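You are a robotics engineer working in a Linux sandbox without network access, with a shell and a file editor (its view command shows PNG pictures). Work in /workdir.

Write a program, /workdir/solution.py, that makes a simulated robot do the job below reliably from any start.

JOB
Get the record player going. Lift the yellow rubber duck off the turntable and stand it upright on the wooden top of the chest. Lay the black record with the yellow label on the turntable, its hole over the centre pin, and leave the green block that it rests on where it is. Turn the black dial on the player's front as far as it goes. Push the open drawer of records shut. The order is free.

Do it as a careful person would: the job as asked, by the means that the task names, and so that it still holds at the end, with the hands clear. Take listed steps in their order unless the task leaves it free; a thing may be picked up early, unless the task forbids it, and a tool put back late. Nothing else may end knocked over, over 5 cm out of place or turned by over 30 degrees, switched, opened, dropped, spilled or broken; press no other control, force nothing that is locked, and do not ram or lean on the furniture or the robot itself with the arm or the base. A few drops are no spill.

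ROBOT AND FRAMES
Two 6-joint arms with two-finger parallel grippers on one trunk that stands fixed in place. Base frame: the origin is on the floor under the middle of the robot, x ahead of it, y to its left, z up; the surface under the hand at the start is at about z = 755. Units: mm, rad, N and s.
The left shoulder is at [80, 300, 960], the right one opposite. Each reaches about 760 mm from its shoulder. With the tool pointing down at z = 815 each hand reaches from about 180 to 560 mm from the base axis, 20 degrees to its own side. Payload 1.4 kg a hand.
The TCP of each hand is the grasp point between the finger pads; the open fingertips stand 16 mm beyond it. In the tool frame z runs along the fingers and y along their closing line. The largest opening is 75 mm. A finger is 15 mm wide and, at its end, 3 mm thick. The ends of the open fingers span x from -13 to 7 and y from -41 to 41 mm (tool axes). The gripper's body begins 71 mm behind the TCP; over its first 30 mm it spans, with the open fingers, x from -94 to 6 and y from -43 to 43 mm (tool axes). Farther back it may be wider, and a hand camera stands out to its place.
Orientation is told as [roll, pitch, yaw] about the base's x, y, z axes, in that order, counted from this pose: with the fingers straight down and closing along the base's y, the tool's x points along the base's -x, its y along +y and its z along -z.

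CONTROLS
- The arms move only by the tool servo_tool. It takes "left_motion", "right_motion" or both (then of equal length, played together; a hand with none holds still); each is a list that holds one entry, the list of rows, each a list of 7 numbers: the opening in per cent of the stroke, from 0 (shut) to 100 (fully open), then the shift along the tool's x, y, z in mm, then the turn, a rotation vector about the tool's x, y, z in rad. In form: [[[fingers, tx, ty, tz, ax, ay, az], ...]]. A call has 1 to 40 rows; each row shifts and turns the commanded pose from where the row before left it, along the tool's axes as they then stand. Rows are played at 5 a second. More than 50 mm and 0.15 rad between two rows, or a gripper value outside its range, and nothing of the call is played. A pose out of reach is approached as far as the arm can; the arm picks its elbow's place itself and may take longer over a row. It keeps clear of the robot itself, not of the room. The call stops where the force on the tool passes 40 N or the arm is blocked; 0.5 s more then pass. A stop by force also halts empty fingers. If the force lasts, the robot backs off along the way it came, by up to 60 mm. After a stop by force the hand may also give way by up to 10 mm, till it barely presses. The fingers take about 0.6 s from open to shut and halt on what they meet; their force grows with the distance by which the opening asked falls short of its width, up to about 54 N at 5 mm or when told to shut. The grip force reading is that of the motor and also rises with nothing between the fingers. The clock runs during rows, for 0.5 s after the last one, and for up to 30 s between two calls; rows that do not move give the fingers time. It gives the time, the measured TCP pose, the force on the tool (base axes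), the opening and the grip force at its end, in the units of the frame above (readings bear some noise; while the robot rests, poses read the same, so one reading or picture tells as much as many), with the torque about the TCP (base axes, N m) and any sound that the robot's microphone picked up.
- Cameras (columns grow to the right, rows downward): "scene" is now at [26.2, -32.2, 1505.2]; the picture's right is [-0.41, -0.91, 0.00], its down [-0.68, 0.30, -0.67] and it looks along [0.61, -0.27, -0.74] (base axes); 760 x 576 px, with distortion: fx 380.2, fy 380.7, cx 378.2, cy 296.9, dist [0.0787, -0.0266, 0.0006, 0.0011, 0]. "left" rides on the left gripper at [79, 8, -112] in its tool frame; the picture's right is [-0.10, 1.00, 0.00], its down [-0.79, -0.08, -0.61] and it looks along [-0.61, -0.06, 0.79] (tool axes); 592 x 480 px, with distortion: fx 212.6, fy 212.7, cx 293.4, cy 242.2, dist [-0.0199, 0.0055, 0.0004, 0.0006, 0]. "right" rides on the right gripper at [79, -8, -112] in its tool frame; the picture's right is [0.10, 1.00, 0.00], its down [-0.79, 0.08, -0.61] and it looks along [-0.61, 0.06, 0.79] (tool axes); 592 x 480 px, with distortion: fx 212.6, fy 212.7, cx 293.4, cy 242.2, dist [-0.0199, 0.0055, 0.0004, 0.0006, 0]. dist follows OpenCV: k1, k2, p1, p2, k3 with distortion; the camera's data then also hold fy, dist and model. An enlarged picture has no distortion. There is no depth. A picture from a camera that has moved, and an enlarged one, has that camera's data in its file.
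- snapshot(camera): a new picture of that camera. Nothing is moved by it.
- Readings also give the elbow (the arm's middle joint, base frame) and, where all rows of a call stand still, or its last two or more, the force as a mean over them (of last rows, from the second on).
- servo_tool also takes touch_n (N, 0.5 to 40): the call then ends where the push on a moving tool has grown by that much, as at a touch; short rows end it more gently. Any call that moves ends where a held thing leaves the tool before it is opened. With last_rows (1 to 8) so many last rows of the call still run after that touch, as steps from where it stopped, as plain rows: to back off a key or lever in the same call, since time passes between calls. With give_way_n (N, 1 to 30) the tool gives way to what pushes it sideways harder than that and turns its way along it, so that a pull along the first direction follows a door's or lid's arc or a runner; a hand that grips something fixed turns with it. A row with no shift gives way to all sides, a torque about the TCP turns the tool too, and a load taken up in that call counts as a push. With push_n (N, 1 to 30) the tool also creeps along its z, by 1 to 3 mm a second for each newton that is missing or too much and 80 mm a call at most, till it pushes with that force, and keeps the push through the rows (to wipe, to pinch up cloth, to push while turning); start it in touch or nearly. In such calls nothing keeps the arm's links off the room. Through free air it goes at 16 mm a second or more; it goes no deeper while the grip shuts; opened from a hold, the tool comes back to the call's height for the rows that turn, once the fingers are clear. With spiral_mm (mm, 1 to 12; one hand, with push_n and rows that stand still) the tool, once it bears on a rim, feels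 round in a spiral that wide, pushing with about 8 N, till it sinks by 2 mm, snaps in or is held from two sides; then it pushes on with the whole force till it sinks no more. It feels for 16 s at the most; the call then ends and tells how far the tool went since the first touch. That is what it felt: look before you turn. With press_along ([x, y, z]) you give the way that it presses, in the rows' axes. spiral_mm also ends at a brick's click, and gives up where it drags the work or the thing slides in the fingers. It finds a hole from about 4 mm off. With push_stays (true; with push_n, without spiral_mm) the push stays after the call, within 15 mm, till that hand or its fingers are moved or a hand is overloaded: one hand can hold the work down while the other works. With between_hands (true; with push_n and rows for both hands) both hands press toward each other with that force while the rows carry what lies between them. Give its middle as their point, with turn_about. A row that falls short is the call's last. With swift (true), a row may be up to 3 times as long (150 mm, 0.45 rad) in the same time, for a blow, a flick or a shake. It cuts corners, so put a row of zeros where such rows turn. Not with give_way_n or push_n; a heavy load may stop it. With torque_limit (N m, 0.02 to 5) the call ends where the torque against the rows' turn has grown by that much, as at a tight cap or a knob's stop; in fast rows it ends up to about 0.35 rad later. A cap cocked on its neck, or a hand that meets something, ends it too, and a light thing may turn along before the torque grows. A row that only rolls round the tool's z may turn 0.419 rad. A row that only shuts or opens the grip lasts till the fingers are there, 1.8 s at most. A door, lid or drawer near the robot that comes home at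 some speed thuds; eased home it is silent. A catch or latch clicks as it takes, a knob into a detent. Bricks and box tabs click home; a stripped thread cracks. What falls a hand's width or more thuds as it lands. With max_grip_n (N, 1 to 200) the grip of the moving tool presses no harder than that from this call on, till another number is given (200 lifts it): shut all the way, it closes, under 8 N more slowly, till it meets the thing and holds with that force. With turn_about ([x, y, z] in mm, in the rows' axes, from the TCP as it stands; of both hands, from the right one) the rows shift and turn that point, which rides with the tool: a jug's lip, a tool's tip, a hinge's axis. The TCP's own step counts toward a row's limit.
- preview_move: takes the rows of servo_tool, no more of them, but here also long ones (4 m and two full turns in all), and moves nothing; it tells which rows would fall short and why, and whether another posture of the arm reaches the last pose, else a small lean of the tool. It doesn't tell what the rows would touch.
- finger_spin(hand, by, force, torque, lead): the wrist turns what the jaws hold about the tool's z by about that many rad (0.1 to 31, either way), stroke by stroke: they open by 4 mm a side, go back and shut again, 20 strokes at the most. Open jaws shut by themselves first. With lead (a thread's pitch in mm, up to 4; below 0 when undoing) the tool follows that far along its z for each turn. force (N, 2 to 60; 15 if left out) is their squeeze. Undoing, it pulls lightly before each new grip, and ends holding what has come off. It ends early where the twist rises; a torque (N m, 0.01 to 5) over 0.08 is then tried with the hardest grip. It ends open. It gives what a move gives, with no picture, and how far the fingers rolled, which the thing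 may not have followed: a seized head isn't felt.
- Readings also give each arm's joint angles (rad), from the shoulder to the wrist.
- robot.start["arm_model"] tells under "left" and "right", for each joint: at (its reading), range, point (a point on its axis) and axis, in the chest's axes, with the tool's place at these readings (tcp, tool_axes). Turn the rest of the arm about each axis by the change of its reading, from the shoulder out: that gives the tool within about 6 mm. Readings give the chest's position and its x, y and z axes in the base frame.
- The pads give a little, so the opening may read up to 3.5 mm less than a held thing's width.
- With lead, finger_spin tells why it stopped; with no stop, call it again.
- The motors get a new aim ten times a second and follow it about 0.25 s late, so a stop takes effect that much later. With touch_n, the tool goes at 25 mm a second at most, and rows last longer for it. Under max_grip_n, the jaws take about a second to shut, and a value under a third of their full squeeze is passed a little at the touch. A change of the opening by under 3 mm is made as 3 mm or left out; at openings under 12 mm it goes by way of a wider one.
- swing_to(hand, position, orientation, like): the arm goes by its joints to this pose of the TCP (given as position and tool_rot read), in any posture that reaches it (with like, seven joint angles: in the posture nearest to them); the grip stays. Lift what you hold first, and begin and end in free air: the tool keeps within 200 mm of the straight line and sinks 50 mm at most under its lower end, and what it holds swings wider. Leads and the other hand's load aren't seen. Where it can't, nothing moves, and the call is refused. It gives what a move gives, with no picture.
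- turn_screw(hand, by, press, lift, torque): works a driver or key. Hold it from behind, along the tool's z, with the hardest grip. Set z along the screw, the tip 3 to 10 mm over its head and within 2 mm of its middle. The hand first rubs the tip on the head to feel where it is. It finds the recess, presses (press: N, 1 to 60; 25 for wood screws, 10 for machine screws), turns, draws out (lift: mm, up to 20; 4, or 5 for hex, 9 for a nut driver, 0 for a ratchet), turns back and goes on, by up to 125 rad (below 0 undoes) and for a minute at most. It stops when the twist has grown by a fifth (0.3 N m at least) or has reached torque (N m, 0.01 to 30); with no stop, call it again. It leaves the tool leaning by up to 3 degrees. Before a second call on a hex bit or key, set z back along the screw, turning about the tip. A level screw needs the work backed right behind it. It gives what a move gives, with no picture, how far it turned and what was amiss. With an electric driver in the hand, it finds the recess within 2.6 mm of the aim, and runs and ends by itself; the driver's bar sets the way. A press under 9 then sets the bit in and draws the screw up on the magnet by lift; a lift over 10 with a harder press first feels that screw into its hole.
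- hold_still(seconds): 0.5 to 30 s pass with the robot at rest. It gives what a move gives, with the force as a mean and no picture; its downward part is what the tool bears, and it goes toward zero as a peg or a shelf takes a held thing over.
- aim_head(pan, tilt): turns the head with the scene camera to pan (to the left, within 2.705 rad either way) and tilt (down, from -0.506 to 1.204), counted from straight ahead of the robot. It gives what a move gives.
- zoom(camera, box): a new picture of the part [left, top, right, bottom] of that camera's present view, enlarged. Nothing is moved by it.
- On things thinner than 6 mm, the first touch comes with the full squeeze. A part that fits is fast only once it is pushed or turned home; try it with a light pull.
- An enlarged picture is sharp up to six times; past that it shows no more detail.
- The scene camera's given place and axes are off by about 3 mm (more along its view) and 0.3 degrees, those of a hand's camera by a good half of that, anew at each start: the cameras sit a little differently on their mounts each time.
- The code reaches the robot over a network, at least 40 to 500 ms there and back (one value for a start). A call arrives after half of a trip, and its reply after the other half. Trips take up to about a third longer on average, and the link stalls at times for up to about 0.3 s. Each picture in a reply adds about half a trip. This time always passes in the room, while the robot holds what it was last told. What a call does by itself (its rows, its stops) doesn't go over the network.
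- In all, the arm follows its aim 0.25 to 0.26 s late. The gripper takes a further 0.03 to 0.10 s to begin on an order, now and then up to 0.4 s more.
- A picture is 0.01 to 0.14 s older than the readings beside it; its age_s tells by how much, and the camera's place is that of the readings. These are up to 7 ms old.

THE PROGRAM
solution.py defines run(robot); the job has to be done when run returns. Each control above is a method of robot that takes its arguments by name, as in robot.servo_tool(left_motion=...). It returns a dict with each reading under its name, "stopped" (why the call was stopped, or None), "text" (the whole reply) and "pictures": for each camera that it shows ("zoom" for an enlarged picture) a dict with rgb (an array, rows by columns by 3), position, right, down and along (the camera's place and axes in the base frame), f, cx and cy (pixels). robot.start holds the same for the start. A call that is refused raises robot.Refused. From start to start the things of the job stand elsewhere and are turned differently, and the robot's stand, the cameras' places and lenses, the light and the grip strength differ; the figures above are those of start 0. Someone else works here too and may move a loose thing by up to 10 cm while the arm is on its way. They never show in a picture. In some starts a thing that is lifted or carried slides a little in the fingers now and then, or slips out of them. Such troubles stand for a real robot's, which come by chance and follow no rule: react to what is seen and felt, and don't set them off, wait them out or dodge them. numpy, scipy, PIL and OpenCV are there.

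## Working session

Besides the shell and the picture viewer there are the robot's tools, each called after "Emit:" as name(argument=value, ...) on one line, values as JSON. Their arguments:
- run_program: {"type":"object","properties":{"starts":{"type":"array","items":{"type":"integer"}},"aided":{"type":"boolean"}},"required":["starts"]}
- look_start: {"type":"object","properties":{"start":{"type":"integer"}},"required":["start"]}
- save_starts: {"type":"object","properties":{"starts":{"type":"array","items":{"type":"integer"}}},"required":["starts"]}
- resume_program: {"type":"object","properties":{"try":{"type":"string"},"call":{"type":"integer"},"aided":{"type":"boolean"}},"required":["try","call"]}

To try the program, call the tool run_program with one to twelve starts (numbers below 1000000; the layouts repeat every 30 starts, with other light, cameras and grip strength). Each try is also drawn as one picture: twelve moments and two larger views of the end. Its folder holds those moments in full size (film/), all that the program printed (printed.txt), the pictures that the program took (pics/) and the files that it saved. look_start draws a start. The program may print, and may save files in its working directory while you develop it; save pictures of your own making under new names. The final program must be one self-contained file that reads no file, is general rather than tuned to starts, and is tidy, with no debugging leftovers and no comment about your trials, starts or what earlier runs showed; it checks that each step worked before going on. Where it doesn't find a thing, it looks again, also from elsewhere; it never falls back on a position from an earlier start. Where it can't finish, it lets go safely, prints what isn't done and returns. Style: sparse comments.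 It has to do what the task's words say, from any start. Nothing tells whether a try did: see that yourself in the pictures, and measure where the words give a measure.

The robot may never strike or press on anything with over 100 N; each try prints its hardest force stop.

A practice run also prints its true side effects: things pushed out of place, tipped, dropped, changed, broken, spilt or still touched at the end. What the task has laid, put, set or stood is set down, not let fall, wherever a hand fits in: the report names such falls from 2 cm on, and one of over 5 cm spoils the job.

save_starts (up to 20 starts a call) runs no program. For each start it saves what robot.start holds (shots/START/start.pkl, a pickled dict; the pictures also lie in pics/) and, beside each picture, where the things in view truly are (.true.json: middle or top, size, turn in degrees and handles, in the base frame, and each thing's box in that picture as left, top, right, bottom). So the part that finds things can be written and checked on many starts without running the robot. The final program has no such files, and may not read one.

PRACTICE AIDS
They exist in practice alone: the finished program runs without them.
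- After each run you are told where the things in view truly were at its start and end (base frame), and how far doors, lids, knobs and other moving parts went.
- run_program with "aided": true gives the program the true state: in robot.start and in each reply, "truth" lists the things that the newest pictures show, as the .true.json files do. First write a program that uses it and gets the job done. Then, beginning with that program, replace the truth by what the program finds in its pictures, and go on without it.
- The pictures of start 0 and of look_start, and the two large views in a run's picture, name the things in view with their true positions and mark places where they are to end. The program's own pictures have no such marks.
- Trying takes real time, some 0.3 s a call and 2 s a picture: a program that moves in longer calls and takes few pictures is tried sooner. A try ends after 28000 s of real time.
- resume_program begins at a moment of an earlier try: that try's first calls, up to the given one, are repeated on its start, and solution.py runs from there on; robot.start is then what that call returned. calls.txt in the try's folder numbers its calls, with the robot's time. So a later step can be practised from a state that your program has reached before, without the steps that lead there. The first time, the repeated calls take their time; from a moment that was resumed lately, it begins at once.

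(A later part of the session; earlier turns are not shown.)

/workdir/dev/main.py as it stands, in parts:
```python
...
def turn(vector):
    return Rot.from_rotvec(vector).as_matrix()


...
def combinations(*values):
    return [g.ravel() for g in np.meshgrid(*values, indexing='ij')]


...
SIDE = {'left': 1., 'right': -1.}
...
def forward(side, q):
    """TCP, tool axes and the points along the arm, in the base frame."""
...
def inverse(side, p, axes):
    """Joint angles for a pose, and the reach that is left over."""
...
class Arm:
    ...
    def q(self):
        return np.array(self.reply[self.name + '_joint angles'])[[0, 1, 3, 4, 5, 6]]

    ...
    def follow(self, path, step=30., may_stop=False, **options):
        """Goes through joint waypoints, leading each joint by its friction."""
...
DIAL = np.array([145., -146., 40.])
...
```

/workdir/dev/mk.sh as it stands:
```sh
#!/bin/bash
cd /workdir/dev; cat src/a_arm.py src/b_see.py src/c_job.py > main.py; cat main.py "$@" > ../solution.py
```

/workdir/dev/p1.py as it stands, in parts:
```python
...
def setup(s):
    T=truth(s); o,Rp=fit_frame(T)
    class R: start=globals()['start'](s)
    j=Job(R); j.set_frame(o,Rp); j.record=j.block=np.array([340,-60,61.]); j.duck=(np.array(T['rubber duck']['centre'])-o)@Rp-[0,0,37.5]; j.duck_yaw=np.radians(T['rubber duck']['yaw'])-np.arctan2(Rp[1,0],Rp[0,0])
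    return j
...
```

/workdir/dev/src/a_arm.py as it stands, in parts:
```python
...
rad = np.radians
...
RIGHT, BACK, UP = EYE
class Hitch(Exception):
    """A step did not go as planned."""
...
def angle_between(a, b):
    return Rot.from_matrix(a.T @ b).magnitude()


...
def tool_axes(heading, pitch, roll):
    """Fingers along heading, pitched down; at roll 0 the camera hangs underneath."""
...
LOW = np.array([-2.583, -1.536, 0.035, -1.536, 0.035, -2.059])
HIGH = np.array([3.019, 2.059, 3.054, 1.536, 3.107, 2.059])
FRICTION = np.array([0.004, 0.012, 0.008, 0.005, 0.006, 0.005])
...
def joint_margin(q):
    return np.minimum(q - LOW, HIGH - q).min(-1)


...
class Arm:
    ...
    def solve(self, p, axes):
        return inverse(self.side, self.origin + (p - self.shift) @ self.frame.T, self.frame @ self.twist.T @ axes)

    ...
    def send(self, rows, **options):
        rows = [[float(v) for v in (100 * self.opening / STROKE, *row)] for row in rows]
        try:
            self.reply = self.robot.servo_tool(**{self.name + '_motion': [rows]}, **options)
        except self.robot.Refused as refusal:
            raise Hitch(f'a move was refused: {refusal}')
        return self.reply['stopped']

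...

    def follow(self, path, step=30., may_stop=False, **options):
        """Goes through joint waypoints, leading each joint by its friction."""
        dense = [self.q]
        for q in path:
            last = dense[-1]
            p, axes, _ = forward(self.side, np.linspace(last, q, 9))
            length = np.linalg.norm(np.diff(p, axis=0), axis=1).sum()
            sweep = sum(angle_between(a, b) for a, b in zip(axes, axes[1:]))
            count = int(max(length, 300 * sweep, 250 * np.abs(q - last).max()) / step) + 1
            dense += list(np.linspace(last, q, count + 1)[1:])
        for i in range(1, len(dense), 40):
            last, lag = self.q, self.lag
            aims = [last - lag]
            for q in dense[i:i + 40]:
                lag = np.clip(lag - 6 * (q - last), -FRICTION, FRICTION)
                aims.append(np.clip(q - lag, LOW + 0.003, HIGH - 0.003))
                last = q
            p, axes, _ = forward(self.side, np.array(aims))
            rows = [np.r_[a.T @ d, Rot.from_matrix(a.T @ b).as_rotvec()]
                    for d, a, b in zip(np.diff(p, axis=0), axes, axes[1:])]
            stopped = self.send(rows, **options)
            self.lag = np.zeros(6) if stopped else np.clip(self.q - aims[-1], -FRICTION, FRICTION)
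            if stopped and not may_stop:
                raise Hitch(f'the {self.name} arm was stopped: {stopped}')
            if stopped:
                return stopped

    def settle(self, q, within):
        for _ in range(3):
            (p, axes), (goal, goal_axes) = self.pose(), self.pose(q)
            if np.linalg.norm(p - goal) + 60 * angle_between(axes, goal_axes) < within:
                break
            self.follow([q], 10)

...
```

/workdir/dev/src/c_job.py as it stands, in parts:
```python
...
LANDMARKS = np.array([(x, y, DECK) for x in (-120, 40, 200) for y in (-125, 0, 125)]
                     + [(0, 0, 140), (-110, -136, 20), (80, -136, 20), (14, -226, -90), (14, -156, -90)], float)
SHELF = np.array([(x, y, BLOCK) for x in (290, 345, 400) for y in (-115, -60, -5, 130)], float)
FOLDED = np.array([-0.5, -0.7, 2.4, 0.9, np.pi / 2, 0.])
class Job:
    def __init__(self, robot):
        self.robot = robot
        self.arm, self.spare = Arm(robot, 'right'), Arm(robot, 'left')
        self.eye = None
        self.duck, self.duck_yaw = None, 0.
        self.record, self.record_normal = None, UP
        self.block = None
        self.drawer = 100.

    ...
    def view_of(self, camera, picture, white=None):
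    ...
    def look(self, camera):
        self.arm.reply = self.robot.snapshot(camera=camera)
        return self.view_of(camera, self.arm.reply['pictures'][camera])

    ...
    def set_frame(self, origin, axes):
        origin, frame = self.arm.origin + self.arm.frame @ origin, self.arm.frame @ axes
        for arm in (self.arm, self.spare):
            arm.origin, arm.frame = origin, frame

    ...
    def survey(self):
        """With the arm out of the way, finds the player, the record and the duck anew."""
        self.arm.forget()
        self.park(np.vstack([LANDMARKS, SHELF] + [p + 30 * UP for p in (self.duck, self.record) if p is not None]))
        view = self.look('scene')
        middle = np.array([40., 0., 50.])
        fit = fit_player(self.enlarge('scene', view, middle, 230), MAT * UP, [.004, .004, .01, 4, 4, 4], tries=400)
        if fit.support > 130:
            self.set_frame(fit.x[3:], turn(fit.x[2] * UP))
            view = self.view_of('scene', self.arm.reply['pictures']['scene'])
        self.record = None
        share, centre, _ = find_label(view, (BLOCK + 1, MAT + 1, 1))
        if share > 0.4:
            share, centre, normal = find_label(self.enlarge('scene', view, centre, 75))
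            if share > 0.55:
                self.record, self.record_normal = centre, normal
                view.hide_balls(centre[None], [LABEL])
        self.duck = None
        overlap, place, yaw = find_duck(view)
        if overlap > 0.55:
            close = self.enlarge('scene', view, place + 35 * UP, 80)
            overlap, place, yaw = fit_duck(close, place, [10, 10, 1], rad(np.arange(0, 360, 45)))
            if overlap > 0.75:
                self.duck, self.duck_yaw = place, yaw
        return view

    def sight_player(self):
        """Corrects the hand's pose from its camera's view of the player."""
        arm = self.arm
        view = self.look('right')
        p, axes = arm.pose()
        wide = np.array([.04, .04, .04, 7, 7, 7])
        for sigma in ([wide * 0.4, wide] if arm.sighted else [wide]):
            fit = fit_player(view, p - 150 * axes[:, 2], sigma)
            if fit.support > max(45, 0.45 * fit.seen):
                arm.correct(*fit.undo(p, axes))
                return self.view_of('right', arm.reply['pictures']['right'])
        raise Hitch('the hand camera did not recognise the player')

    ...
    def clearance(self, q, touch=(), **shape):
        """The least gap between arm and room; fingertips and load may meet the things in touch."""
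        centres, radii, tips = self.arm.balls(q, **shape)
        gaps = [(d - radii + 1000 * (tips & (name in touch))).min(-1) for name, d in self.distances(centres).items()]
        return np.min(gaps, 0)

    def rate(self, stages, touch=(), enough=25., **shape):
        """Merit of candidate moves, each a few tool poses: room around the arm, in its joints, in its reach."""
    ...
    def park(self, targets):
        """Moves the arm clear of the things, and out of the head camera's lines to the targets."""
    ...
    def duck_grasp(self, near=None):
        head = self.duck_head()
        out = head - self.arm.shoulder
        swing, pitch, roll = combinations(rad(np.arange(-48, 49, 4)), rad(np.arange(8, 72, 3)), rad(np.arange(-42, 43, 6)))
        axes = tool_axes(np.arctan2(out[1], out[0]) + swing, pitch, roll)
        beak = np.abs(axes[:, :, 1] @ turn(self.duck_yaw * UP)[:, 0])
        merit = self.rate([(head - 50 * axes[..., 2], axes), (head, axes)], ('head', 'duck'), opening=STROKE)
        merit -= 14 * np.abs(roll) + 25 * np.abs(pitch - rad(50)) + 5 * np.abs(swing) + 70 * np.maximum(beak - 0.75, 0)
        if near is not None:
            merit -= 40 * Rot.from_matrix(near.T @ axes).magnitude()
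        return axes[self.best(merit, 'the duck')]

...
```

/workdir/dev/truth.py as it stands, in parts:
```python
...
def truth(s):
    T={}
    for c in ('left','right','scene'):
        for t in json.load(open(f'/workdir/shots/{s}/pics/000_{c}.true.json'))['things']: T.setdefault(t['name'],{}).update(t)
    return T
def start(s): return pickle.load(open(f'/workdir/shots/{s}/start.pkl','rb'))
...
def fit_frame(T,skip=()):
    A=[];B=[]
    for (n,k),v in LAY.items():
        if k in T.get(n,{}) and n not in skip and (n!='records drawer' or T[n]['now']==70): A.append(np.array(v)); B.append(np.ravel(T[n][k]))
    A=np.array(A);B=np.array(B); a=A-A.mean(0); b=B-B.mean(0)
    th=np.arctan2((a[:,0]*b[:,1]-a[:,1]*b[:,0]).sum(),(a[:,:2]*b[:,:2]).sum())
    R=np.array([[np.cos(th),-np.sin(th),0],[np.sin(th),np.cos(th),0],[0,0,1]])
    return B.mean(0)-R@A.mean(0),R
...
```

```bash
cd /workdir/dev; python - <<'E'
s=open('src/c_job.py').read()
s=s.replace("""        self.arm.reply = self.robot.snapshot(camera=camera)
        return self.view_of(camera, self.arm.reply['pictures'][camera])""","""        self.picture = self.robot.snapshot(camera=camera)['pictures'][camera]
        return self.view_of(camera, self.picture)""")
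s=s.replace("self.arm.reply['pictures']['scene']","self.picture").replace("arm.reply['pictures']['right']","self.picture").replace("        self.eye = None\n","        self.eye = self.picture = None\n")
open('src/c_job.py','w').write(s)
E
./mk.sh hook.py; cat > fake.py <<'E'
from truth import *; import time,sys
exec(open('main.py').read())
np.set_printoptions(precision=1,suppress=True,linewidth=200); d=np.degrees
class Fake:
    class Refused(Exception): pass
    def __init__(s,n):
        s.start=start(n); s.r=dict(s.start); s.rows=0; s.job=None; s.worst={}
        s.c={h:forward(SIDE[h],np.array(s.r[h+'_joint angles'])[[0,1,3,4,5,6]])[:2] for h in SIDE}; s.hold=0
    def servo_tool(s,left_motion=None,right_motion=None,**kw):
        h='left' if left_motion else 'right'; rows=(left_motion or right_motion)[0]; p,R=s.c[h]; s.r=dict(s.r)
        assert 1<=len(rows)<=40
        for r in rows:
            r=np.array(r); assert np.linalg.norm(r[1:4])<=50 and np.linalg.norm(r[4:])<=.15,r
            p=p+R@r[1:4]; R=R@turn(r[4:]); s.rows+=1
        s.c[h]=p,R; q,sl=inverse(SIDE[h],p,R)
        s.r[h+'_joint angles']=np.insert(q,2,0); w=r[0]*.75
        s.r[h+'_width']=max(w,{20:40,200:1,40:9}.get(kw.get('max_grip_n'),0) if kw.get('max_grip_n') else (s.hold if w==0 else 0)); s.hold=s.r[h+'_width'] if w==0 else 0
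        s.r['stopped']=None; s.r['right_contact_force']=[0,0,0]; s.r['right_grasp_force']=20; return s.r
def fake(n,steps):
    T=truth(n); o,Rp=fit_frame(T); r=Fake(n); j=Job(r); j.set_frame(o,Rp); j.eye=(np.array(r.start['pictures']['scene']['position'])-o)@Rp
    j.record=j.block=np.array([340,-60,61.]); j.duck=(np.array(T['rubber duck']['centre'])-o)@Rp-[0,0,37.5]; j.duck_yaw=np.radians(T['rubber duck']['yaw'])-np.arctan2(Rp[1,0],Rp[0,0])
    j.look=j.enlarge=j.sight_player=lambda *a,**k:None; j.sight_duck=j.sight_record=lambda *a:True
    j.survey=lambda:j.park(np.vstack([LANDMARKS,SHELF]))
    j.spare.follow([FOLDED]); j.survey(); print(n,'park',j.arm.q,end=' ')
    for st in steps:
        t=time.time(); r0=r.rows
        try: getattr(j,st)(); j.survey(); print(st,r.rows-r0,'%.0fs'%(time.time()-t),end=' | ')
        except Hitch as h: print(st,'HITCH',h,end=' | '); j.arm.load=None
    print()
if __name__=='__main__':
    for n in [int(a) for a in sys.argv[1:]] or ss: fake(n,['move_duck','lay_record','shut_drawer','turn_dial'])
E
python fake.py 7 21 10 18 0 11
```

```text
7 park [-0.3  0.3  1.9  1.2  1.6  0. ] move_duck 98 3s | lay_record 125 6s | shut_drawer 67 1s | turn_dial 123 1s | 
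21 park [ 2.9 -0.2  1.7 -1.8  1.6 -3.1] Traceback (most recent call last):
  File "/workdir/dev/fake.py", line 31, in <module>
    for n in [int(a) for a in sys.argv[1:]] or ss: fake(n,['move_duck','lay_record','shut_drawer','turn_dial'])
                                                   ~~~~^^^^^^^^^^^^^^^^^^^^^^^^^^^^^^^^^^^^^^^^^^^^^^^^^^^^^^^^
  File "/workdir/dev/fake.py", line 27, in fake
    try: getattr(j,st)(); j.survey(); print(st,r.rows-r0,'%.0fs'%(time.time()-t),end=' | ')
         ~~~~~~~~~~~~~^^
  File "<string>", line 830, in move_duck
  File "<string>", line 792, in reach_for_duck
  File "<string>", line 751, in go
  File "<string>", line 202, in follow
  File "<string>", line 173, in send
  File "/workdir/dev/fake.py", line 13, in servo_tool
    r=np.array(r); assert np.linalg.norm(r[1:4])<=50 and np.linalg.norm(r[4:])<=.15,r
                          ^^^^^^^^^^^^^^^^^^^^^^^^^^^^^^^^^^^^^^^^^^^^^^^^^^^^^^^^^
AssertionError: [100.  -80.1  50.5   8.   -0.1  -0.2   1. ]
```

```bash
cd /workdir/dev; wc -l src/*; python - <<'E'
s=open('src/c_job.py').read()
s=s.replace("""        return np.min(gaps, 0)
""","""        # Tool moves cannot steer the wrist across the arm's own base axis.
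        wrist = forward(self.arm.side, q)[2][3]
        ahead = (wrist[..., 0] - 60) * np.cos(q[..., 0]) + (wrist[..., 1] + 300) * np.sin(q[..., 0])
        return np.min(gaps + [ahead - 70], 0)
""")
open('src/c_job.py','w').write(s)
E
./mk.sh hook.py; python fake.py 21 10 18 0 11
```

```text
  231 src/a_arm.py
  328 src/b_see.py
  482 src/c_job.py
 1041 total
21 park [-1.8  0.3  1.6  1.2  1.6  0. ] move_duck 112 4s | lay_record 159 6s | shut_drawer 116 2s | turn_dial HITCH there is no way to reach the dial | 
10 park [-0.   0.3  1.6  1.2  1.6  0. ] Traceback (most recent call last):
  File "/workdir/dev/fake.py", line 31, in <module>
    for n in [int(a) for a in sys.argv[1:]] or ss: fake(n,['move_duck','lay_record','shut_drawer','turn_dial'])
                                                   ~~~~^^^^^^^^^^^^^^^^^^^^^^^^^^^^^^^^^^^^^^^^^^^^^^^^^^^^^^^^
  File "/workdir/dev/fake.py", line 27, in fake
    try: getattr(j,st)(); j.survey(); print(st,r.rows-r0,'%.0fs'%(time.time()-t),end=' | ')
         ~~~~~~~~~~~~~^^
  File "<string>", line 845, in move_duck
  File "<string>", line 754, in go
  File "<string>", line 202, in follow
  File "<string>", line 173, in send
  File "/workdir/dev/fake.py", line 13, in servo_tool
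    r=np.array(r); assert np.linalg.norm(r[1:4])<=50 and np.linalg.norm(r[4:])<=.15,r
                          ^^^^^^^^^^^^^^^^^^^^^^^^^^^^^^^^^^^^^^^^^^^^^^^^^^^^^^^^^
AssertionError: [  0.   29.7 -38.   13.4   0.    0.1  -0. ]
```

```bash
cd /workdir/dev; python - <<'E'
s=open('src/a_arm.py').read()
a=s.index("        dense = [self.q]"); b=s.index("    def settle")
s=s[:a]+'''        last, lag = self.q, self.lag
        aims = [last - lag]
        for goal in path:
            for q in self.between(last, goal, step):
                lag = np.clip(lag - 6 * (q - last), -FRICTION, FRICTION)
                aims += self.between(aims[-1], np.clip(q - lag, LOW + 0.003, HIGH - 0.003), 42)
                last = q
        p, axes, _ = forward(self.side, np.array(aims))
        rows = [np.r_[a.T @ d, Rot.from_matrix(a.T @ b).as_rotvec()]
                for d, a, b in zip(np.diff(p, axis=0), axes, axes[1:])]
        for i in range(0, len(rows), 40):
            stopped = self.send(rows[i:i + 40], **options)
            if stopped:
                self.lag = np.zeros(6)
                if may_stop:
                    return stopped
                raise Hitch(f'the {self.name} arm was stopped: {stopped}')
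        self.lag = np.clip(self.q - aims[-1], -FRICTION, FRICTION)

'''+s[b:]
s=s.replace('''    def follow(self''','''    def between(self, start, goal, step):
        p, axes, _ = forward(self.side, np.linspace(start, goal, 9))
        length = 8 * np.linalg.norm(np.diff(p, axis=0), axis=1).max()
        sweep = 8 * angle_between(axes[:-1], axes[1:]).max()
        count = int(max(length, 300 * sweep, 250 * np.abs(goal - start).max()) / step) + 1
        return list(np.linspace(start, goal, count + 1)[1:])

    def follow(self''')
s=s.replace("Rot.from_matrix(a.T @ b).magnitude()","Rot.from_matrix(np.swapaxes(a, -1, -2) @ b).magnitude()")
open('src/a_arm.py','w').write(s)
s=open('src/c_job.py').read()
s=s.replace("Rot.from_matrix(near.T @ axes).magnitude()","angle_between(near, axes)")
open('src/c_job.py','w').write(s)
E
./mk.sh hook.py; cat > p2.py <<'E'
from p1 import *
np.set_printoptions(precision=2)
for s in [0,7,10,11,24,2,5,18,21,29]:
    j=setup(s); j.duck=None; j.record=None; j.drawer=0; print(s)
    for roll in (0,np.pi):
      for pitch in (0,10,20,30,40,50,60):
        U=tool_axes(np.pi/2,rad(pitch),roll); g=DIAL-3*BACK-13*U[:,2]-7*np.sin(rad(pitch))*BACK
        A=rad(np.arange(0,73,12)); S=turn(np.outer(A,BACK)); q,sl=j.arm.solve(DIAL+S@(g-DIAL),S@U); m=joint_margin(q)
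        if m.min()>0.0 or (s==21): print('  ',round(roll),pitch,m.min().round(2),j.clearance(q,('dial','player'),opening=14).min().round(),q[0],q[-1])
E
python p2.py
```

```text
0
   0 0 0.15 27.0 [ 0.7   1.29  1.41 -1.12  2.96  0.  ] [ 0.69  1.3   1.6  -1.32  2.94  1.26]
   0 10 0.23 28.0 [ 0.68  1.12  1.37 -0.19  2.88  0.71] [ 0.65  1.19  1.78 -1.26  2.74  1.39]
   0 20 0.26 29.0 [0.66 1.08 1.24 0.27 2.73 0.98] [ 0.6   1.11  1.91 -1.27  2.52  1.42]
   0 30 0.25 29.0 [0.62 1.08 1.11 0.53 2.56 1.08] [ 0.54  1.06  2.01 -1.29  2.29  1.43]
   0 40 0.25 18.0 [0.58 1.1  0.98 0.72 2.39 1.12] [ 0.47  1.02  2.07 -1.29  2.04  1.43]
   0 50 0.27 8.0 [0.53 1.16 0.79 0.91 2.22 1.12] [ 0.39  0.99  2.09 -1.26  1.79  1.42]
   0 60 0.33 2.0 [0.48 1.31 0.44 1.17 2.05 1.11] [ 0.31  0.98  2.07 -1.2   1.54  1.4 ]
   3 20 0.03 22.0 [ 0.71  1.29  1.16  0.26  2.76 -2.03] [ 0.71  1.32  1.48 -1.01  2.62 -1.68]
   3 30 0.14 26.0 [ 0.7   1.24  1.12  0.49  2.59 -1.92] [ 0.69  1.22  1.67 -1.08  2.43 -1.66]
   3 40 0.18 29.0 [ 0.68  1.19  1.07  0.65  2.42 -1.87] [ 0.65  1.14  1.82 -1.14  2.22 -1.66]
   3 50 0.19 29.0 [ 0.65  1.16  1.    0.79  2.25 -1.87] [ 0.6   1.08  1.94 -1.19  1.99 -1.67]
   3 60 0.18 30.0 [ 0.61  1.16  0.9   0.93  2.07 -1.88] [ 0.53  1.03  2.03 -1.22  1.76 -1.68]
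7
   0 10 0.13 28.0 [0.79 1.41 0.61 1.2  2.97 1.65] [ 0.79  1.13  1.74 -0.96  2.98  1.6 ]
   0 20 0.31 29.0 [0.76 1.28 0.75 1.07 2.79 1.53] [ 0.76  1.07  1.9  -1.09  2.78  1.56]
   0 30 0.36 29.0 [0.73 1.22 0.78 1.06 2.62 1.47] [ 0.71  1.01  2.02 -1.18  2.55  1.53]
   0 40 0.3 18.0 [0.68 1.19 0.74 1.09 2.44 1.42] [ 0.65  0.97  2.11 -1.24  2.32  1.52]
   0 50 0.27 8.0 [0.63 1.2  0.66 1.16 2.26 1.38] [ 0.57  0.93  2.17 -1.26  2.07  1.5 ]
   0 60 0.26 2.0 [0.58 1.27 0.48 1.28 2.08 1.34] [ 0.49  0.91  2.19 -1.26  1.82  1.48]
   3 10 0.1 17.0 [ 0.82  1.76  0.24  1.38  2.96 -1.33] [ 0.82  1.42  1.14 -0.58  3.01 -1.48]
   3 20 0.27 22.0 [ 0.82  1.62  0.38  1.25  2.79 -1.44] [ 0.82  1.3   1.4  -0.77  2.83 -1.52]
   3 30 0.4 26.0 [ 0.81  1.45  0.61  1.14  2.62 -1.5 ] [ 0.81  1.2   1.61 -0.9   2.65 -1.55]
   3 40 0.43 29.0 [ 0.79  1.35  0.7   1.11  2.44 -1.55] [ 0.79  1.12  1.78 -1.01  2.46 -1.56]
   3 50 0.41 29.0 [ 0.76  1.28  0.72  1.12  2.27 -1.59] [ 0.75  1.05  1.93 -1.1   2.25 -1.58]
   3 60 0.37 30.0 [ 0.72  1.25  0.7   1.16  2.09 -1.64] [ 0.7   0.99  2.05 -1.17  2.02 -1.6 ]
10
   0 40 0.05 18.0 [ 0.68  0.54  2.08 -0.26  1.99  0.39] [ 0.3   0.94  2.35 -1.49  1.1   1.22]
   0 50 0.25 8.0 [0.64 0.57 1.9  0.05 1.9  0.42] [ 0.24  0.9   2.26 -1.28  0.88  1.16]
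   0 60 0.51 2.0 [0.61 0.64 1.69 0.34 1.81 0.44] [ 0.21  0.89  2.13 -1.02  0.69  1.07]
11
   0 50 0.1 8.0 [0.76 1.31 0.47 1.44 2.27 1.68] [ 0.8   0.93  2.2  -1.2   2.39  1.63]
   0 60 0.18 2.0 [0.7  1.23 0.57 1.35 2.09 1.61] [ 0.72  0.91  2.26 -1.28  2.14  1.59]
   3 60 0.02 30.0 [ 0.85  1.48  0.24  1.52  2.09 -1.37] [ 0.9   1.01  2.   -1.07  2.31 -1.47]
24
   0 10 0.07 28.0 [ 0.54  0.93  1.72 -0.16  2.92  0.91] [ 0.52  1.1   2.1  -1.46  2.81  1.42]
   0 20 0.05 29.0 [0.51 0.88 1.63 0.2  2.76 1.12] [ 0.46  1.04  2.22 -1.49  2.59  1.45]
   0 30 0.01 29.0 [0.47 0.84 1.57 0.39 2.58 1.17] [ 0.39  1.    2.31 -1.52  2.34  1.45]
   0 40 0.0 18.0 [0.42 0.82 1.5  0.52 2.41 1.18] [ 0.3   0.96  2.37 -1.53  2.09  1.44]
   0 50 0.02 8.0 [0.36 0.83 1.41 0.65 2.23 1.17] [ 0.21  0.93  2.4  -1.51  1.82  1.43]
   0 60 0.08 2.0 [0.3  0.86 1.3  0.78 2.06 1.15] [ 0.11  0.91  2.38 -1.45  1.55  1.4 ]
   3 20 0.21 22.0 [ 0.58  1.11  1.55  0.22  2.78 -1.85] [ 0.57  1.19  1.84 -1.22  2.69 -1.64]
   3 30 0.25 26.0 [ 0.56  1.04  1.54  0.38  2.61 -1.79] [ 0.55  1.12  2.   -1.29  2.5  -1.63]
   3 40 0.17 29.0 [ 0.54  0.97  1.53  0.49  2.43 -1.78] [ 0.51  1.06  2.14 -1.36  2.29 -1.64]
   3 50 0.11 29.0 [ 0.51  0.91  1.5   0.59  2.26 -1.79] [ 0.45  1.01  2.25 -1.42  2.06 -1.65]
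   3 60 0.08 30.0 [ 0.46  0.88  1.46  0.69  2.08 -1.82] [ 0.38  0.97  2.34 -1.46  1.81 -1.66]
2
   3 10 0.04 17.0 [ 0.21  1.05  2.07  0.6   2.93 -0.99] [ 0.2   1.02  2.41 -1.11  3.06 -1.13]
5
   0 10 0.0 28.0 [0.08 0.86 1.83 0.49 2.97 1.61] [ 0.09  1.06  2.38 -1.53  2.97  1.59]
   3 10 0.1 17.0 [ 0.12  1.17  1.65  0.58  2.96 -1.31] [ 0.12  1.17  1.97 -1.15  3.01 -1.46]
   3 20 0.22 22.0 [ 0.13  1.04  1.75  0.48  2.79 -1.43] [ 0.13  1.13  2.13 -1.32  2.84 -1.52]
   3 30 0.09 26.0 [ 0.11  0.93  1.81  0.46  2.62 -1.5 ] [ 0.12  1.08  2.27 -1.45  2.66 -1.54]
18
   3 10 0.02 17.0 [ 0.26  1.08  2.16  0.6   2.91 -0.86] [ 0.25  0.99  2.47 -0.74  3.08 -0.74]
21
   0 0 -0.58 27.0 [ 0.08  1.    2.42 -1.86  3.12  0.  ] [ 0.08  1.18  2.5  -2.11  3.12  1.26]
   0 10 -0.42 22.0 [ 0.06  0.61  2.31 -0.06  2.96  1.28] [ 0.04  1.1   2.66 -1.96  2.9   1.48]
   0 20 -0.54 -3.0 [0.01 0.51 2.29 0.08 2.78 1.29] [-0.04  1.11  2.76 -2.08  2.65  1.48]
   0 30 -0.65 -24.0 [-0.05  0.43  2.27  0.18  2.6   1.26] [-0.16  1.14  2.84 -2.19  2.36  1.46]
   0 40 -0.71 -39.0 [-0.13  0.38  2.23  0.27  2.41  1.22] [-0.31  1.15  2.89 -2.24  2.04  1.43]
   0 50 -0.67 -36.0 [-0.21  0.35  2.17  0.37  2.23  1.17] [-0.48  1.11  2.91 -2.21  1.7   1.4 ]
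   0 60 -0.53 -30.0 [-0.29  0.36  2.09  0.47  2.05  1.12] [-0.65  1.02  2.9  -2.07  1.37  1.35]
   3 0 -1.08 13.0 [ 0.08  1.38  2.19 -2.    3.12  3.14] [ 0.09  1.24  2.12 -1.8   3.12 -1.88]
   3 10 -0.01 17.0 [ 0.11  0.96  2.15  0.01  2.97 -1.59] [ 0.11  1.11  2.31 -1.54  2.96 -1.58]
   3 20 -0.11 22.0 [ 0.11  0.84  2.18  0.11  2.79 -1.57] [ 0.11  1.08  2.45 -1.64  2.79 -1.57]
   3 30 -0.23 26.0 [ 0.09  0.72  2.22  0.18  2.62 -1.61] [ 0.09  1.07  2.58 -1.77  2.6  -1.58]
   3 40 -0.37 16.0 [ 0.06  0.61  2.23  0.24  2.44 -1.65] [ 0.04  1.07  2.69 -1.9   2.38 -1.6 ]
   3 50 -0.5 -8.0 [ 0.    0.51  2.23  0.32  2.26 -1.71] [-0.05  1.09  2.79 -2.03  2.12 -1.63]
   3 60 -0.59 -28.0 [-0.06  0.44  2.2   0.4   2.09 -1.77] [-0.18  1.12  2.86 -2.13  1.82 -1.66]
29
```

```bash
cd /workdir/dev; cat > p2.py <<'E'
from p1 import *
np.set_printoptions(precision=2)
for s in [0,7,10,11,16,24,2,5,15,18,21,27,29]:
    j=setup(s); j.duck=None; j.record=None; j.drawer=0; print(s,end=' ')
    for cross in (0,1):
        P0,P1,Ro=combinations(rad(np.arange(-40,61,5)),rad(np.arange(-40,61,5)),[0,np.pi])
        def st(f,back=0):
            P=P0+(P1-P0)*f; U=turn(cross*np.pi/2*BACK)@tool_axes(np.pi/2,P,Ro); g=DIAL-8*BACK-(8+back)*U[...,2]; S=turn(rad(70*f)*BACK)
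            return DIAL+(g-DIAL)@S.T,S@U
        m=j.rate([st(0,50),st(0),st(.33),st(.66),st(1),st(1,40)],('dial','player'),20,opening=30+14*cross)-25*np.abs(P1-P0)-10*np.abs(P0)
        i=m.argmax(); print('| %.0f p0 %.0f p1 %.0f roll %.0f'%(m[i],*d([P0[i],P1[i],Ro[i]])),'mar %.2f'%min(joint_margin(j.arm.solve(*(x[i] for x in st(f)))[0]) for f in (0,.33,.66,1)),end=' ')
    print()
E
python p2.py
```

```text
0 | 32 p0 15 p1 15 roll 0 mar 0.30 | 11 p0 0 p1 0 roll 180 mar 0.13 
7 | 13 p0 35 p1 35 roll 0 mar 0.38 | -inf p0 -40 p1 -40 roll 0 mar -2.08 
10 | 12 p0 35 p1 50 roll 0 mar 0.32 | -44 p0 -25 p1 -25 roll 180 mar 0.08 
11 | -inf p0 -40 p1 -40 roll 0 mar -1.87 | -inf p0 -40 p1 -40 roll 0 mar -2.08 
16 | 30 p0 20 p1 20 roll 0 mar 0.32 | -inf p0 -40 p1 -40 roll 0 mar -2.10 
24 | 28 p0 30 p1 30 roll 180 mar 0.26 | -0 p0 5 p1 -5 roll 180 mar 0.06 
2 | -3 p0 15 p1 15 roll 180 mar 0.13 | -inf p0 -40 p1 -40 roll 0 mar -2.80 
5 | 23 p0 25 p1 25 roll 180 mar 0.20 | -inf p0 -40 p1 -40 roll 0 mar -2.17 
15 | -inf p0 -40 p1 -40 roll 0 mar -2.52 | -inf p0 -40 p1 -40 roll 0 mar -2.82 
18 | -inf p0 -40 p1 -40 roll 0 mar -2.68 | 1 p0 -5 p1 -15 roll 0 mar 0.14 
21 | 3 p0 10 p1 10 roll 180 mar 0.03 | -inf p0 -40 p1 -40 roll 0 mar -2.65 
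27 | -inf p0 -40 p1 -40 roll 0 mar -2.33 | -inf p0 -40 p1 -40 roll 0 mar -2.67 
29 | -inf p0 -40 p1 -40 roll 0 mar -2.47 | -inf p0 -40 p1 -40 roll 0 mar -2.82 
```

Emit:
run_program(starts=[7], aided=true)

```text
start 7: the program ran to its end; ended at 167 s after 106 calls; force stops 1, the hardest at 112 N; side effects: record waltz on the floor; rubber duck was dragged, not carried; picture: runs/008_start7/film.png
truly, at the start (base frame, mm): rubber duck middle [721.0, -74.0, 885.0], turned 160.0 degrees; music chest top top [631.0, -258.0, 763.0], turned -135.0 degrees; valse record middle [470.0, -251.0, 824.0], turned -45.0 degrees; turntable top [754.0, -56.0, 847.0], turned -135.0 degrees; record player dial middle [549.0, -53.0, 803.0], turned to 0.0 degrees (shut 0.0, open 60.0); records drawer middle [703.0, -23.0, 635.0], slid to 70.0 (shut 0.0, open 299.0); block of soap middle [470.0, -251.0, 793.0], turned -45.0 degrees; cards drawer middle [444.0, -376.0, 635.0], slid to 0.0 (shut 0.0, open 299.0); tone arm middle [665.0, -186.0, 878.0], turned to -13.6 degrees (shut -14.0, open 0.0); tone arm pivot middle [704.0, -225.0, 862.0], turned to 0.0 degrees (shut 0.0, open 36.0); record player cord middle [772.0, -332.0, 780.0]; record player plug middle [783.0, -412.0, 863.0], turned -135.0 degrees; record player middle [726.0, -84.0, 805.0], turned -135.0 degrees; maps drawer middle [444.0, -376.0, 483.0], slid to 0.0 (shut 0.0, open 299.0); tango record middle [601.0, -55.0, 598.0], turned -37.0 degrees; turntable middle [754.0, -56.0, 842.0], turned to 0.0 degrees (shut 0.0, open 360.0)
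truly, at the end (base frame, mm): rubber duck middle [749.0, 77.0, 871.0], turned -52.0 degrees; music chest top top [631.0, -258.0, 763.0], turned -135.0 degrees; valse record middle [407.0, 591.0, 6.0], turned 37.0 degrees; turntable top [755.0, -56.0, 847.0], turned -5.0 degrees; record player dial middle [549.0, -53.0, 803.0], turned to 60.0 degrees (shut 0.0, open 60.0); records drawer middle [752.0, -73.0, 635.0], slid to -0.0 (shut 0.0, open 299.0); block of soap middle [470.0, -251.0, 793.0], turned -45.0 degrees; record player plug middle [783.0, -412.0, 863.0], turned -135.0 degrees; tone arm pivot middle [704.0, -225.0, 862.0], turned to 0.0 degrees (shut 0.0, open 36.0); tone arm middle [665.0, -186.0, 878.0], turned to -13.7 degrees (shut -14.0, open 0.0); record player cord middle [772.0, -332.0, 780.0]; cards drawer middle [444.0, -376.0, 635.0], slid to 0.0 (shut 0.0, open 299.0); record player middle [726.0, -84.0, 805.0], turned -135.0 degrees; turntable middle [755.0, -56.0, 842.0], turned to 5989.5 degrees (shut 0.0, open 360.0); java record middle [783.0, -242.0, 598.0], turned 150.0 degrees; maps drawer middle [444.0, -376.0, 483.0], slid to 0.0 (shut 0.0, open 299.0)
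truly, parts that move: record player dial turns from 0 (shut) to 60 (open) degrees: 0 at the start, 0 to 60 on the way, 60 at the end; records drawer slides from 0 (shut) to 299 (open) mm: 70 at the start, -0 to 70 on the way, -0 at the end; cards drawer slides from 0 (shut) to 299 (open) mm: 0 at the start, 0 to 0 on the way, 0 at the end; tone arm turns from -14 (shut) to 0 (open) degrees: -13.6 at the start, -13.7 to -13.6 on the way, -13.7 at the end; tone arm pivot turns from 0 (shut) to 36 (open) degrees: 0 at the start, 0 to 0 on the way, 0 at the end; maps drawer slides from 0 (shut) to 299 (open) mm: 0 at the start, 0 to 0 on the way, 0 at the end; turntable turns from 0 (shut) to 360 (open) degrees: 0 at the start, -67 to 1397.6 on the way, 1397.6 at the end; candles drawer slides from 0 (shut) to 299 (open) mm: 0 at the start, 0 to 0 on the way, -0 at the end

  #86 t133 line<turn_dial 8 p [ 146.3 -162.    44.3] F [-12.8  -2.4  -2.4] T [12. -5.  1.] w 36.0 0.1 q [0.75, 1.12, 0.97, 0.86, 2.64, 1.46]  
  #87 t134 settle<line<turn_dial 1 p [ 143.8 -165.    46.2] F [8.7 2.3 0.7] T [ 9. -3.  2.] w 36.0 0.1 q [0.76, 1.12, 0.96, 0.87, 2.63, 1.47]  
  #88 t135 settle<line<turn_dial 1 p [ 144.3 -162.9   45.9] F [-0.2 -0.2  2.2] T [ -6. -11.   4.] w 36.0 0.1 q [0.75, 1.13, 0.96, 0.87, 2.63, 1.48]  
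  #89 t136 settle<line<turn_dial 1 p [ 145.2 -165.    40.2] F [3.5 0.6 0.9] T [-0.  3.  1.] w 36.0 0.2 q [0.76, 1.13, 0.96, 0.86, 2.63, 1.47]  
  #90 t138 grip<turn_dial 1 p [ 147.3 -165.    40.1] F [9.7 2.9 0.4] T [-1.  6. -2.] w 25.4 40.0 q [0.76, 1.13, 0.96, 0.87, 2.63, 1.47]  
  #91 snapshot right look<turn_dial<_run_code
  #92 t142 turn_dial 15 p [ 150.  -161.9   46.8] F [-4.4 -2.9  0.6] T [10. -8. 10.] w 25.6 40.0 q [0.75, 0.89, 1.51, 0.21, 2.64, 1.46]  
  #93 t145 turn_dial 14 p [ 153.  -163.    50.1] F [ 1.8 -5.   3.2] T [ 31. -32.   7.] w 25.6 40.2 q [0.75, 0.83, 1.83, -0.38, 2.64, 1.48]  
  #94 t148 turn_dial 11 p [ 155.4 -161.7   49.6] F [ 11.3 -10.2  10.4] T [ 19. -40. -44.] w 25.3 39.2 q [0.75, 0.9, 1.97, -0.86, 2.65, 1.52]  
  #95 t150 turn_dial 6 p [ 157.2 -161.8   50.6] F [ 23.1 -14.1  14.3] T [ 25. -44. -16.] w 25.3 39.2 q [0.76, 0.99, 2.0, -1.15, 2.66, 1.55]  
  #96 t152 turn_dial 4 p [ 151.6 -159.5   51.5] F [ 27.1 -13.5  15.9] T [ 25. -49. -72.] w 25.1 37.8 q [0.73, 1.07, 2.0, -1.37, 2.58, 1.57]  
  #97 snapshot right look<turn_dial<_run_code
  #98 t154 grip<turn_dial 1 p [ 123.  -167.4   39. ] F [3.8 0.3 4.1] T [ -3.  -3. -11.] w 29.8 0.0 q [0.7, 1.09, 1.94, -1.29, 2.36, 1.57]  
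  #99 t155 line<turn_dial 4 p [ 158.8 -209.3   31.8] F [-2.6  1.6 -6.1] T [-3. -1.  8.] w 30.0 0.0 q [0.79, 1.02, 2.12, -1.32, 2.43, 1.6]  
  #100 snapshot right look<turn_dial<_run_code
  #101 zoom right enlarge<turn_dial<_run_code
route  [0.2s]
  #102 t164 park<survey 33 p [409.3 120.7 180.1] F [ 0.4 -3.6 -3. ] T [ 4.  3. -6.] w 30.0 0.0 q [-0.25, 0.31, 1.89, 0.01, 1.57, -0.0]  
  #103 snapshot scene look<survey
  #104 zoom scene enlarge<survey
fit_player 291/309 [-0.2  0.1 -0. ] [-0.3  0.3 -0.2]
find_label 0.43 [-177.2  -38.    -0.9] n [ 0.2 -0.1] [0.3s]
  #105 zoom scene enlarge<survey
find_label 0.16 [-122.   -76.8   57.8] n [0.  0.1] [0.1s]
find_duck 0.75 [-89.8 -99.6  71.3] 98 [0.6s]
  #106 zoom scene enlarge<survey
survey duck [-89.1 -98.9  71.8] 84 record None n [0.1 0.4] [2.0s]








































end
```

```bash
cd /workdir; sed -i "s/'\\\\n'\*40/'\\\\n'*64/" dev/hook.py; head -118 runs/008_start7/printed.txt | cut -c1-200 | grep -v -e '^route' -e 'snapshot' -e ' zoom ' | sed 's/ T \[[^]]*\]//'
```

```text
  #3 t6 park<survey 4 p [ 506.5 -147.7  137.8] F [-1.6  2.2 -0.9] w 75.0 0.0 q [0.0, 0.3, 1.9, 1.21, 1.57, 0.0]  
fit_player 314/334 [-0.2  0.1  0.1] [ 0.2  1.1 -2.3]
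find_label 0.81 [338.5 -59.6  61.8] n [0.1 0.3] [0.5s]
find_label 0.41 [330.1 -32.8  23. ] n [ 1.  -3.5] [0.1s]
find_duck 0.84 [ 41.6 -11.7  84.5] 0 [0.6s]
survey duck [40.1 -9.6 84.8] -16 record None n [0. 0.] [2.0s]
  #8 t11 grip<move_duck 1 p [ 506.5 -149.1  140.1] F [-2.6  2.6  0.1] w 75.0 0.0 q [0.0, 0.3, 1.9, 1.21, 1.57, 0.0]  
best the duck 25
duck_grasp az 146 pitch 32 yz 0.0 [0.6s]
  #9 t16 go<reach_for_duck<move_duck 20 p [119.1 -56.9 198.7] F [ 9.4 -2.5 -0.9] w 75.0 0.1 q [0.39, 0.65, 1.36, 0.13, 1.74, 0.11]  
fit_player 104/184 [ 2.6  4.3 -0.4] [  7.3 -13.8  14.6]
correct shift [ -0.3   8.5 -26.6] twist [-2.6 -4.3  0.4] [0.0s]
sight_duck True duck [ 38.4 -11.8  85.9] -66 [0.3s]
best the duck 26
duck_grasp az 148 pitch 32 yz -0.0 [0.6s]
  #11 t19 line<reach_for_duck<move_duck 3 p [ 80.8 -48.7 166.4] F [ 4.9 -1.9  1.2] w 75.0 0.1 q [0.42, 0.75, 1.27, 0.03, 1.76, 0.1]  
fit_player 65/153 [-0.   0.1 -0. ] [ 0.1 -1.8  1.5]
fit_player 67/154 [ 0.3  0.5 -0.1] [ 3.  -3.1 -0. ]
HITCH the hand camera did not recognise the player
  #13 t23 park<survey 12 p [266.9  86.7 310.9] F [-2.2  2.   0.5] w 75.0 0.1 q [-0.0, 0.3, 1.6, 0.0, 1.57, 0.0]  
fit_player 315/334 [-0.2  0.1  0. ] [ 0.   0.  -0.1]
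find_label 0.94 [338.5 -59.4  61.3] n [0.3 0.2] [0.3s]
find_label 1.00 [340.  -59.8  61.4] n [0.1 0.4] [0.1s]
find_duck 0.83 [ 41.4 -11.6  84.5] 1 [0.3s]
survey duck [40.  -9.7 84.8] -17 record [340.  -59.8  61.4] n [0.1 0.4] [1.5s]
best the record 30
plan_record side -90 bias 30 az 110 pitch 8 yz -82.0 [3.3s]
  #18 t30 grip<pick_record<lay_record 1 p [267.   86.8 311. ] F [-3.8  2.5  0.4] w 75.0 0.1 q [-0.0, 0.3, 1.6, 0.0, 1.57, 0.0]  
  #19 t35 go<pick_record<lay_record 22 p [ 320.2 -174.3  117.9] F [-0.1  0.6  3. ] w 75.0 0.1 q [0.88, 0.65, 2.36, -0.91, 2.86, -1.06]  
find_label 0.98 [353.3 -77.5  75.7] n [ 5.5 -0.3] [0.1s]
correct shift [  0.    0.  -17.2] twist [-0.3 -5.5  0. ] [0.0s]
sight_record True [357.2 -77.7  61.4] [0.2s]
best the record 10
  #22 t38 grip<pick_record<lay_record 1 p [ 319.3 -174.3  102. ] F [-0.8 -0.4  1.2] w 75.0 0.1 q [0.88, 0.65, 2.36, -0.92, 2.86, -1.07]  
  #23 t39 line<pick_record<lay_record 3 p [ 345.2 -194.1   90. ] F [-2.5  0.5 -1.9] w 75.0 0.0 q [0.96, 0.61, 2.49, -0.94, 2.87, -0.92]  
  #24 t40 settle<line<pick_record<lay_record 1 p [ 340.6 -195.4   95.1] F [-3.2 -0.1 -4.8] w 75.0 0.0 q [0.96, 0.61, 2.48, -0.97, 2.87, -0.94]  
  #25 t41 settle<line<pick_record<lay_record 1 p [ 342.5 -194.3   93.1] F [ 0.9  0.5 -0.5] w 75.0 0.0 q [0.96, 0.6, 2.49, -0.96, 2.86, -0.93]  
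find_label 0.97 [357.5 -75.6  60.6] n [0.1 0.4] [0.1s]
correct shift [  0.    0.  -17.4] twist [ 0.2 -5.6 -0. ] [0.0s]
sight_record True [357.6 -75.4  61.4] [0.2s]
  #28 t43 line<pick_record<lay_record 2 p [ 344.1 -192.3   80.4] F [ 4.3 -1.2  4.7] w 75.0 0.1 q [0.95, 0.66, 2.49, -1.0, 2.85, -0.93]  
  #29 t46 line<pick_record<lay_record 10 p [ 348.9 -148.3   80.1] F [-0.6 -0.8 -1.5] w 75.0 0.1 q [0.8, 0.7, 2.55, -1.27, 2.72, -1.12]  
  #30 t47 grip<pick_record<lay_record 1 p [ 348.9 -148.2   81.4] F [-0.5 -0.9  1.8] w 1.3 50.6 q [0.8, 0.7, 2.55, -1.28, 2.72, -1.12]  
  #31 t49 line<pick_record<lay_record 4 p [ 348.2 -147.3  108.9] F [-3.7 -0.6 -5.7] w 1.3 51.0 q [0.8, 0.55, 2.56, -1.14, 2.71, -1.13]  
  #32 t50 line<pick_record<lay_record 4 p [ 347.1 -148.8  150.6] F [-1.   0.8 -4.3] w 1.3 51.5 q [0.8, 0.34, 2.56, -0.9, 2.71, -1.12]  
best the turntable 14
  #34 t56 go<lay_record 20 p [ 20.1 -69.5 186.6] F [ 8.7 -0.8  2.2] w 1.3 51.0 q [0.61, 1.12, 1.09, -0.48, 2.13, -1.43]  
  #35 t58 settle<go<lay_record 3 p [ 19.9 -70.1 184.4] F [3.8 0.3 6. ] w 1.3 50.5 q [0.61, 1.12, 1.09, -0.49, 2.13, -1.43]  
  #36 t59 settle<go<lay_record 3 p [ 21.5 -67.3 183.1] F [ 1.3 -0.7  4.9] w 1.3 51.3 q [0.6, 1.13, 1.1, -0.52, 2.13, -1.44]  
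  #37 t60 settle<go<lay_record 3 p [ 21.3 -71.8 176.2] F [-8.8  1.   5.4] w 1.3 51.0 q [0.61, 1.13, 1.1, -0.5, 2.13, -1.44]  
fit_player 70/79 [ 1.   5.5 -0.6] [ 13.8 -16.3  13. ]
correct shift [-11.2  14.2 -26.9] twist [-1.  -5.5  0.6] [0.0s]
best the turntable 14
  #39 t64 line<lay_record 4 p [ 25.  -69.4 148.9] F [4.9 0.3 6.8] w 1.3 51.1 q [0.63, 1.09, 1.25, -0.68, 2.16, -1.44]  
  #40 t65 settle<line<lay_record 2 p [ 24.3 -70.5 148.1] F [2.2 0.9 8.7] w 1.3 51.5 q [0.63, 1.09, 1.25, -0.68, 2.16, -1.42]  
  #41 t66 settle<line<lay_record 2 p [ 22.9 -72.6 146.9] F [ 3.1 -0.1  9. ] w 1.3 50.6 q [0.64, 1.1, 1.24, -0.69, 2.17, -1.43]  
  #42 t67 settle<line<lay_record 2 p [ 22.7 -71.2 146. ] F [ 4.  -0.4 10.4] w 1.3 51.3 q [0.63, 1.11, 1.24, -0.7, 2.16, -1.43]  
fit_player 63/80 [-0.6 -0.  -0.1] [ 3.8 -1.9 -2.7]
correct shift [-15.1  16.1 -22.9] twist [-0.4 -5.5  0.7] [0.0s]
  #47 t70 line<lay_record 5 p [ 23.  -72.  147.2] F [-0.9  1.  11.5] w 1.4 51.0 q [0.64, 1.1, 1.28, -0.77, 2.16, -1.43]  
  #48 t72 settle<line<lay_record 2 p [ 21.7 -71.2 145.7] F [ 0.8  1.6 12.8] w 1.4 50.7 q [0.63, 1.1, 1.27, -0.73, 2.16, -1.43]  
  #49 t73 settle<line<lay_record 2 p [ 22.4 -71.3 144.9] F [-4.1  1.2 13.9] w 1.4 51.1 q [0.63, 1.1, 1.27, -0.73, 2.16, -1.42]  
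  #50 t74 settle<line<lay_record 2 p [ 22.2 -71.2 143.7] F [-0.1  0.6 15.6] w 1.4 50.8 q [0.63, 1.1, 1.27, -0.72, 2.16, -1.42]  
  #51 t76 line<lay_record 7 p [ 27.  -72.6 139.2] F [-0.1  0.7 18.4] w 1.4 50.9 q [0.64, 1.1, 1.31, -0.79, 2.16, -1.42]  
  #52 t78 settle<line<lay_record 3 p [ 23.6 -74.3 136.2] F [ 1.5  1.2 22.6] w 1.4 50.4 q [0.64, 1.12, 1.28, -0.78, 2.17, -1.42]  
  #53 t79 settle<line<lay_record 3 p [ 27.7 -70.4 163.3] F [11.3 -1.9  5.4] w 1.3 51.1 q [0.64, 1.1, 1.3, -0.87, 2.18, -1.46] stopped in row 3 (right hand): the arm was blocked; the
HITCH the right arm was stopped: stopped in row 3 (right hand): the arm was blocked; the commanded pose is now the measured one
  #54 t84 park<survey 18 p [250.   91.  283.3] F [ 0.2 -0.2 -2.9] w 1.3 50.7 q [0.02, 0.42, 1.47, 0.12, 1.58, -0.02]  
fit_player 298/315 [-0.2  0.1  0. ] [-0.   0.  -0.1]
find_label 0.43 [-6.  89.3 64.3] n [ 0.2 -0.3] [0.3s]
find_label 0.20 [-52.7 148.2   0.4] n [0.2 0. ] [0.1s]
find_duck 0.85 [38.7 35.9 84.5] -2 [0.5s]
survey duck [36.8 38.8 84.8] -15 record None n [0.1 0.4] [1.8s]
best the drawer 52
  #59 t88 grip<shut_drawer 1 p [250.8  91.8 283.4] F [-2.7  2.   0. ] w 1.3 50.7 q [0.02, 0.42, 1.47, 0.12, 1.58, -0.02]  
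  #60 t98 go<shut_drawer 40 p [  94.7 -316.2 -145.1] F [ 0.8 -6.5  0.6] w 1.4 50.6 q [1.06, 1.78, 0.9, -0.65, 2.69, -0.04]  
  #61 t100 settle<go<shut_drawer 6 p [ 113.1 -284.9 -156.9] F [-5.4 -8.7 -5. ] w 1.4 51.4 q [1.01, 1.76, 0.93, -0.56, 2.72, 0.0]  
  #62 t101 settle<go<shut_drawer 3 p [ 119.7 -272.1 -153.9] F [ 3.7 -7.4  1.6] w 1.7 51.2 q [1.0, 1.78, 0.93, -0.6, 2.76, -0.08]  
  #63 t102 settle<go<shut_drawer 3 p [ 117.8 -271.2 -155.4] F [ 4.4 -5.4  2.3] w 1.9 51.1 q [1.0, 1.79, 0.9, -0.56, 2.77, -0.03]  
  #65 t106 line<shut_drawer 12 p [ 128.5 -227.8 -145.4] F [  1.8 -20.6  -2.5] w 2.5 50.7 q [0.91, 1.74, 1.18, -1.09, 2.59, -0.34]  
  #66 t107 shut_drawer<_run_code 2 p [ 128.2 -226.7 -145.2] F [ -1.6 -21.3  -7.5] w 2.5 50.8 q [0.9, 1.74, 1.19, -1.11, 2.57, -0.34]  
  #67 t108 shut_drawer<_run_code 2 p [ 129.4 -225.  -146.4] F [  0.6 -23.2  -6.8] w 2.5 50.8 q [0.9, 1.74, 1.21, -1.13, 2.56, -0.35]  
  #68 t109 shut_drawer<_run_code 2 p [ 129.  -224.1 -145.4] F [  0.6 -22.8  -5.6] w 2.5 51.3 q [0.89, 1.73, 1.23, -1.15, 2.54, -0.35]  
  #69 t110 shut_drawer<_run_code 2 p [ 129.6 -221.5 -145.7] F [ -0.3 -23.6  -6. ] w 2.5 51.0 q [0.88, 1.73, 1.24, -1.17, 2.52, -0.35]  
  #70 t112 shut_drawer<_run_code 2 p [ 129.6 -221.4 -145.3] F [  0.7 -24.   -5.9] w 2.5 51.6 q [0.88, 1.73, 1.25, -1.18, 2.51, -0.35]  
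```

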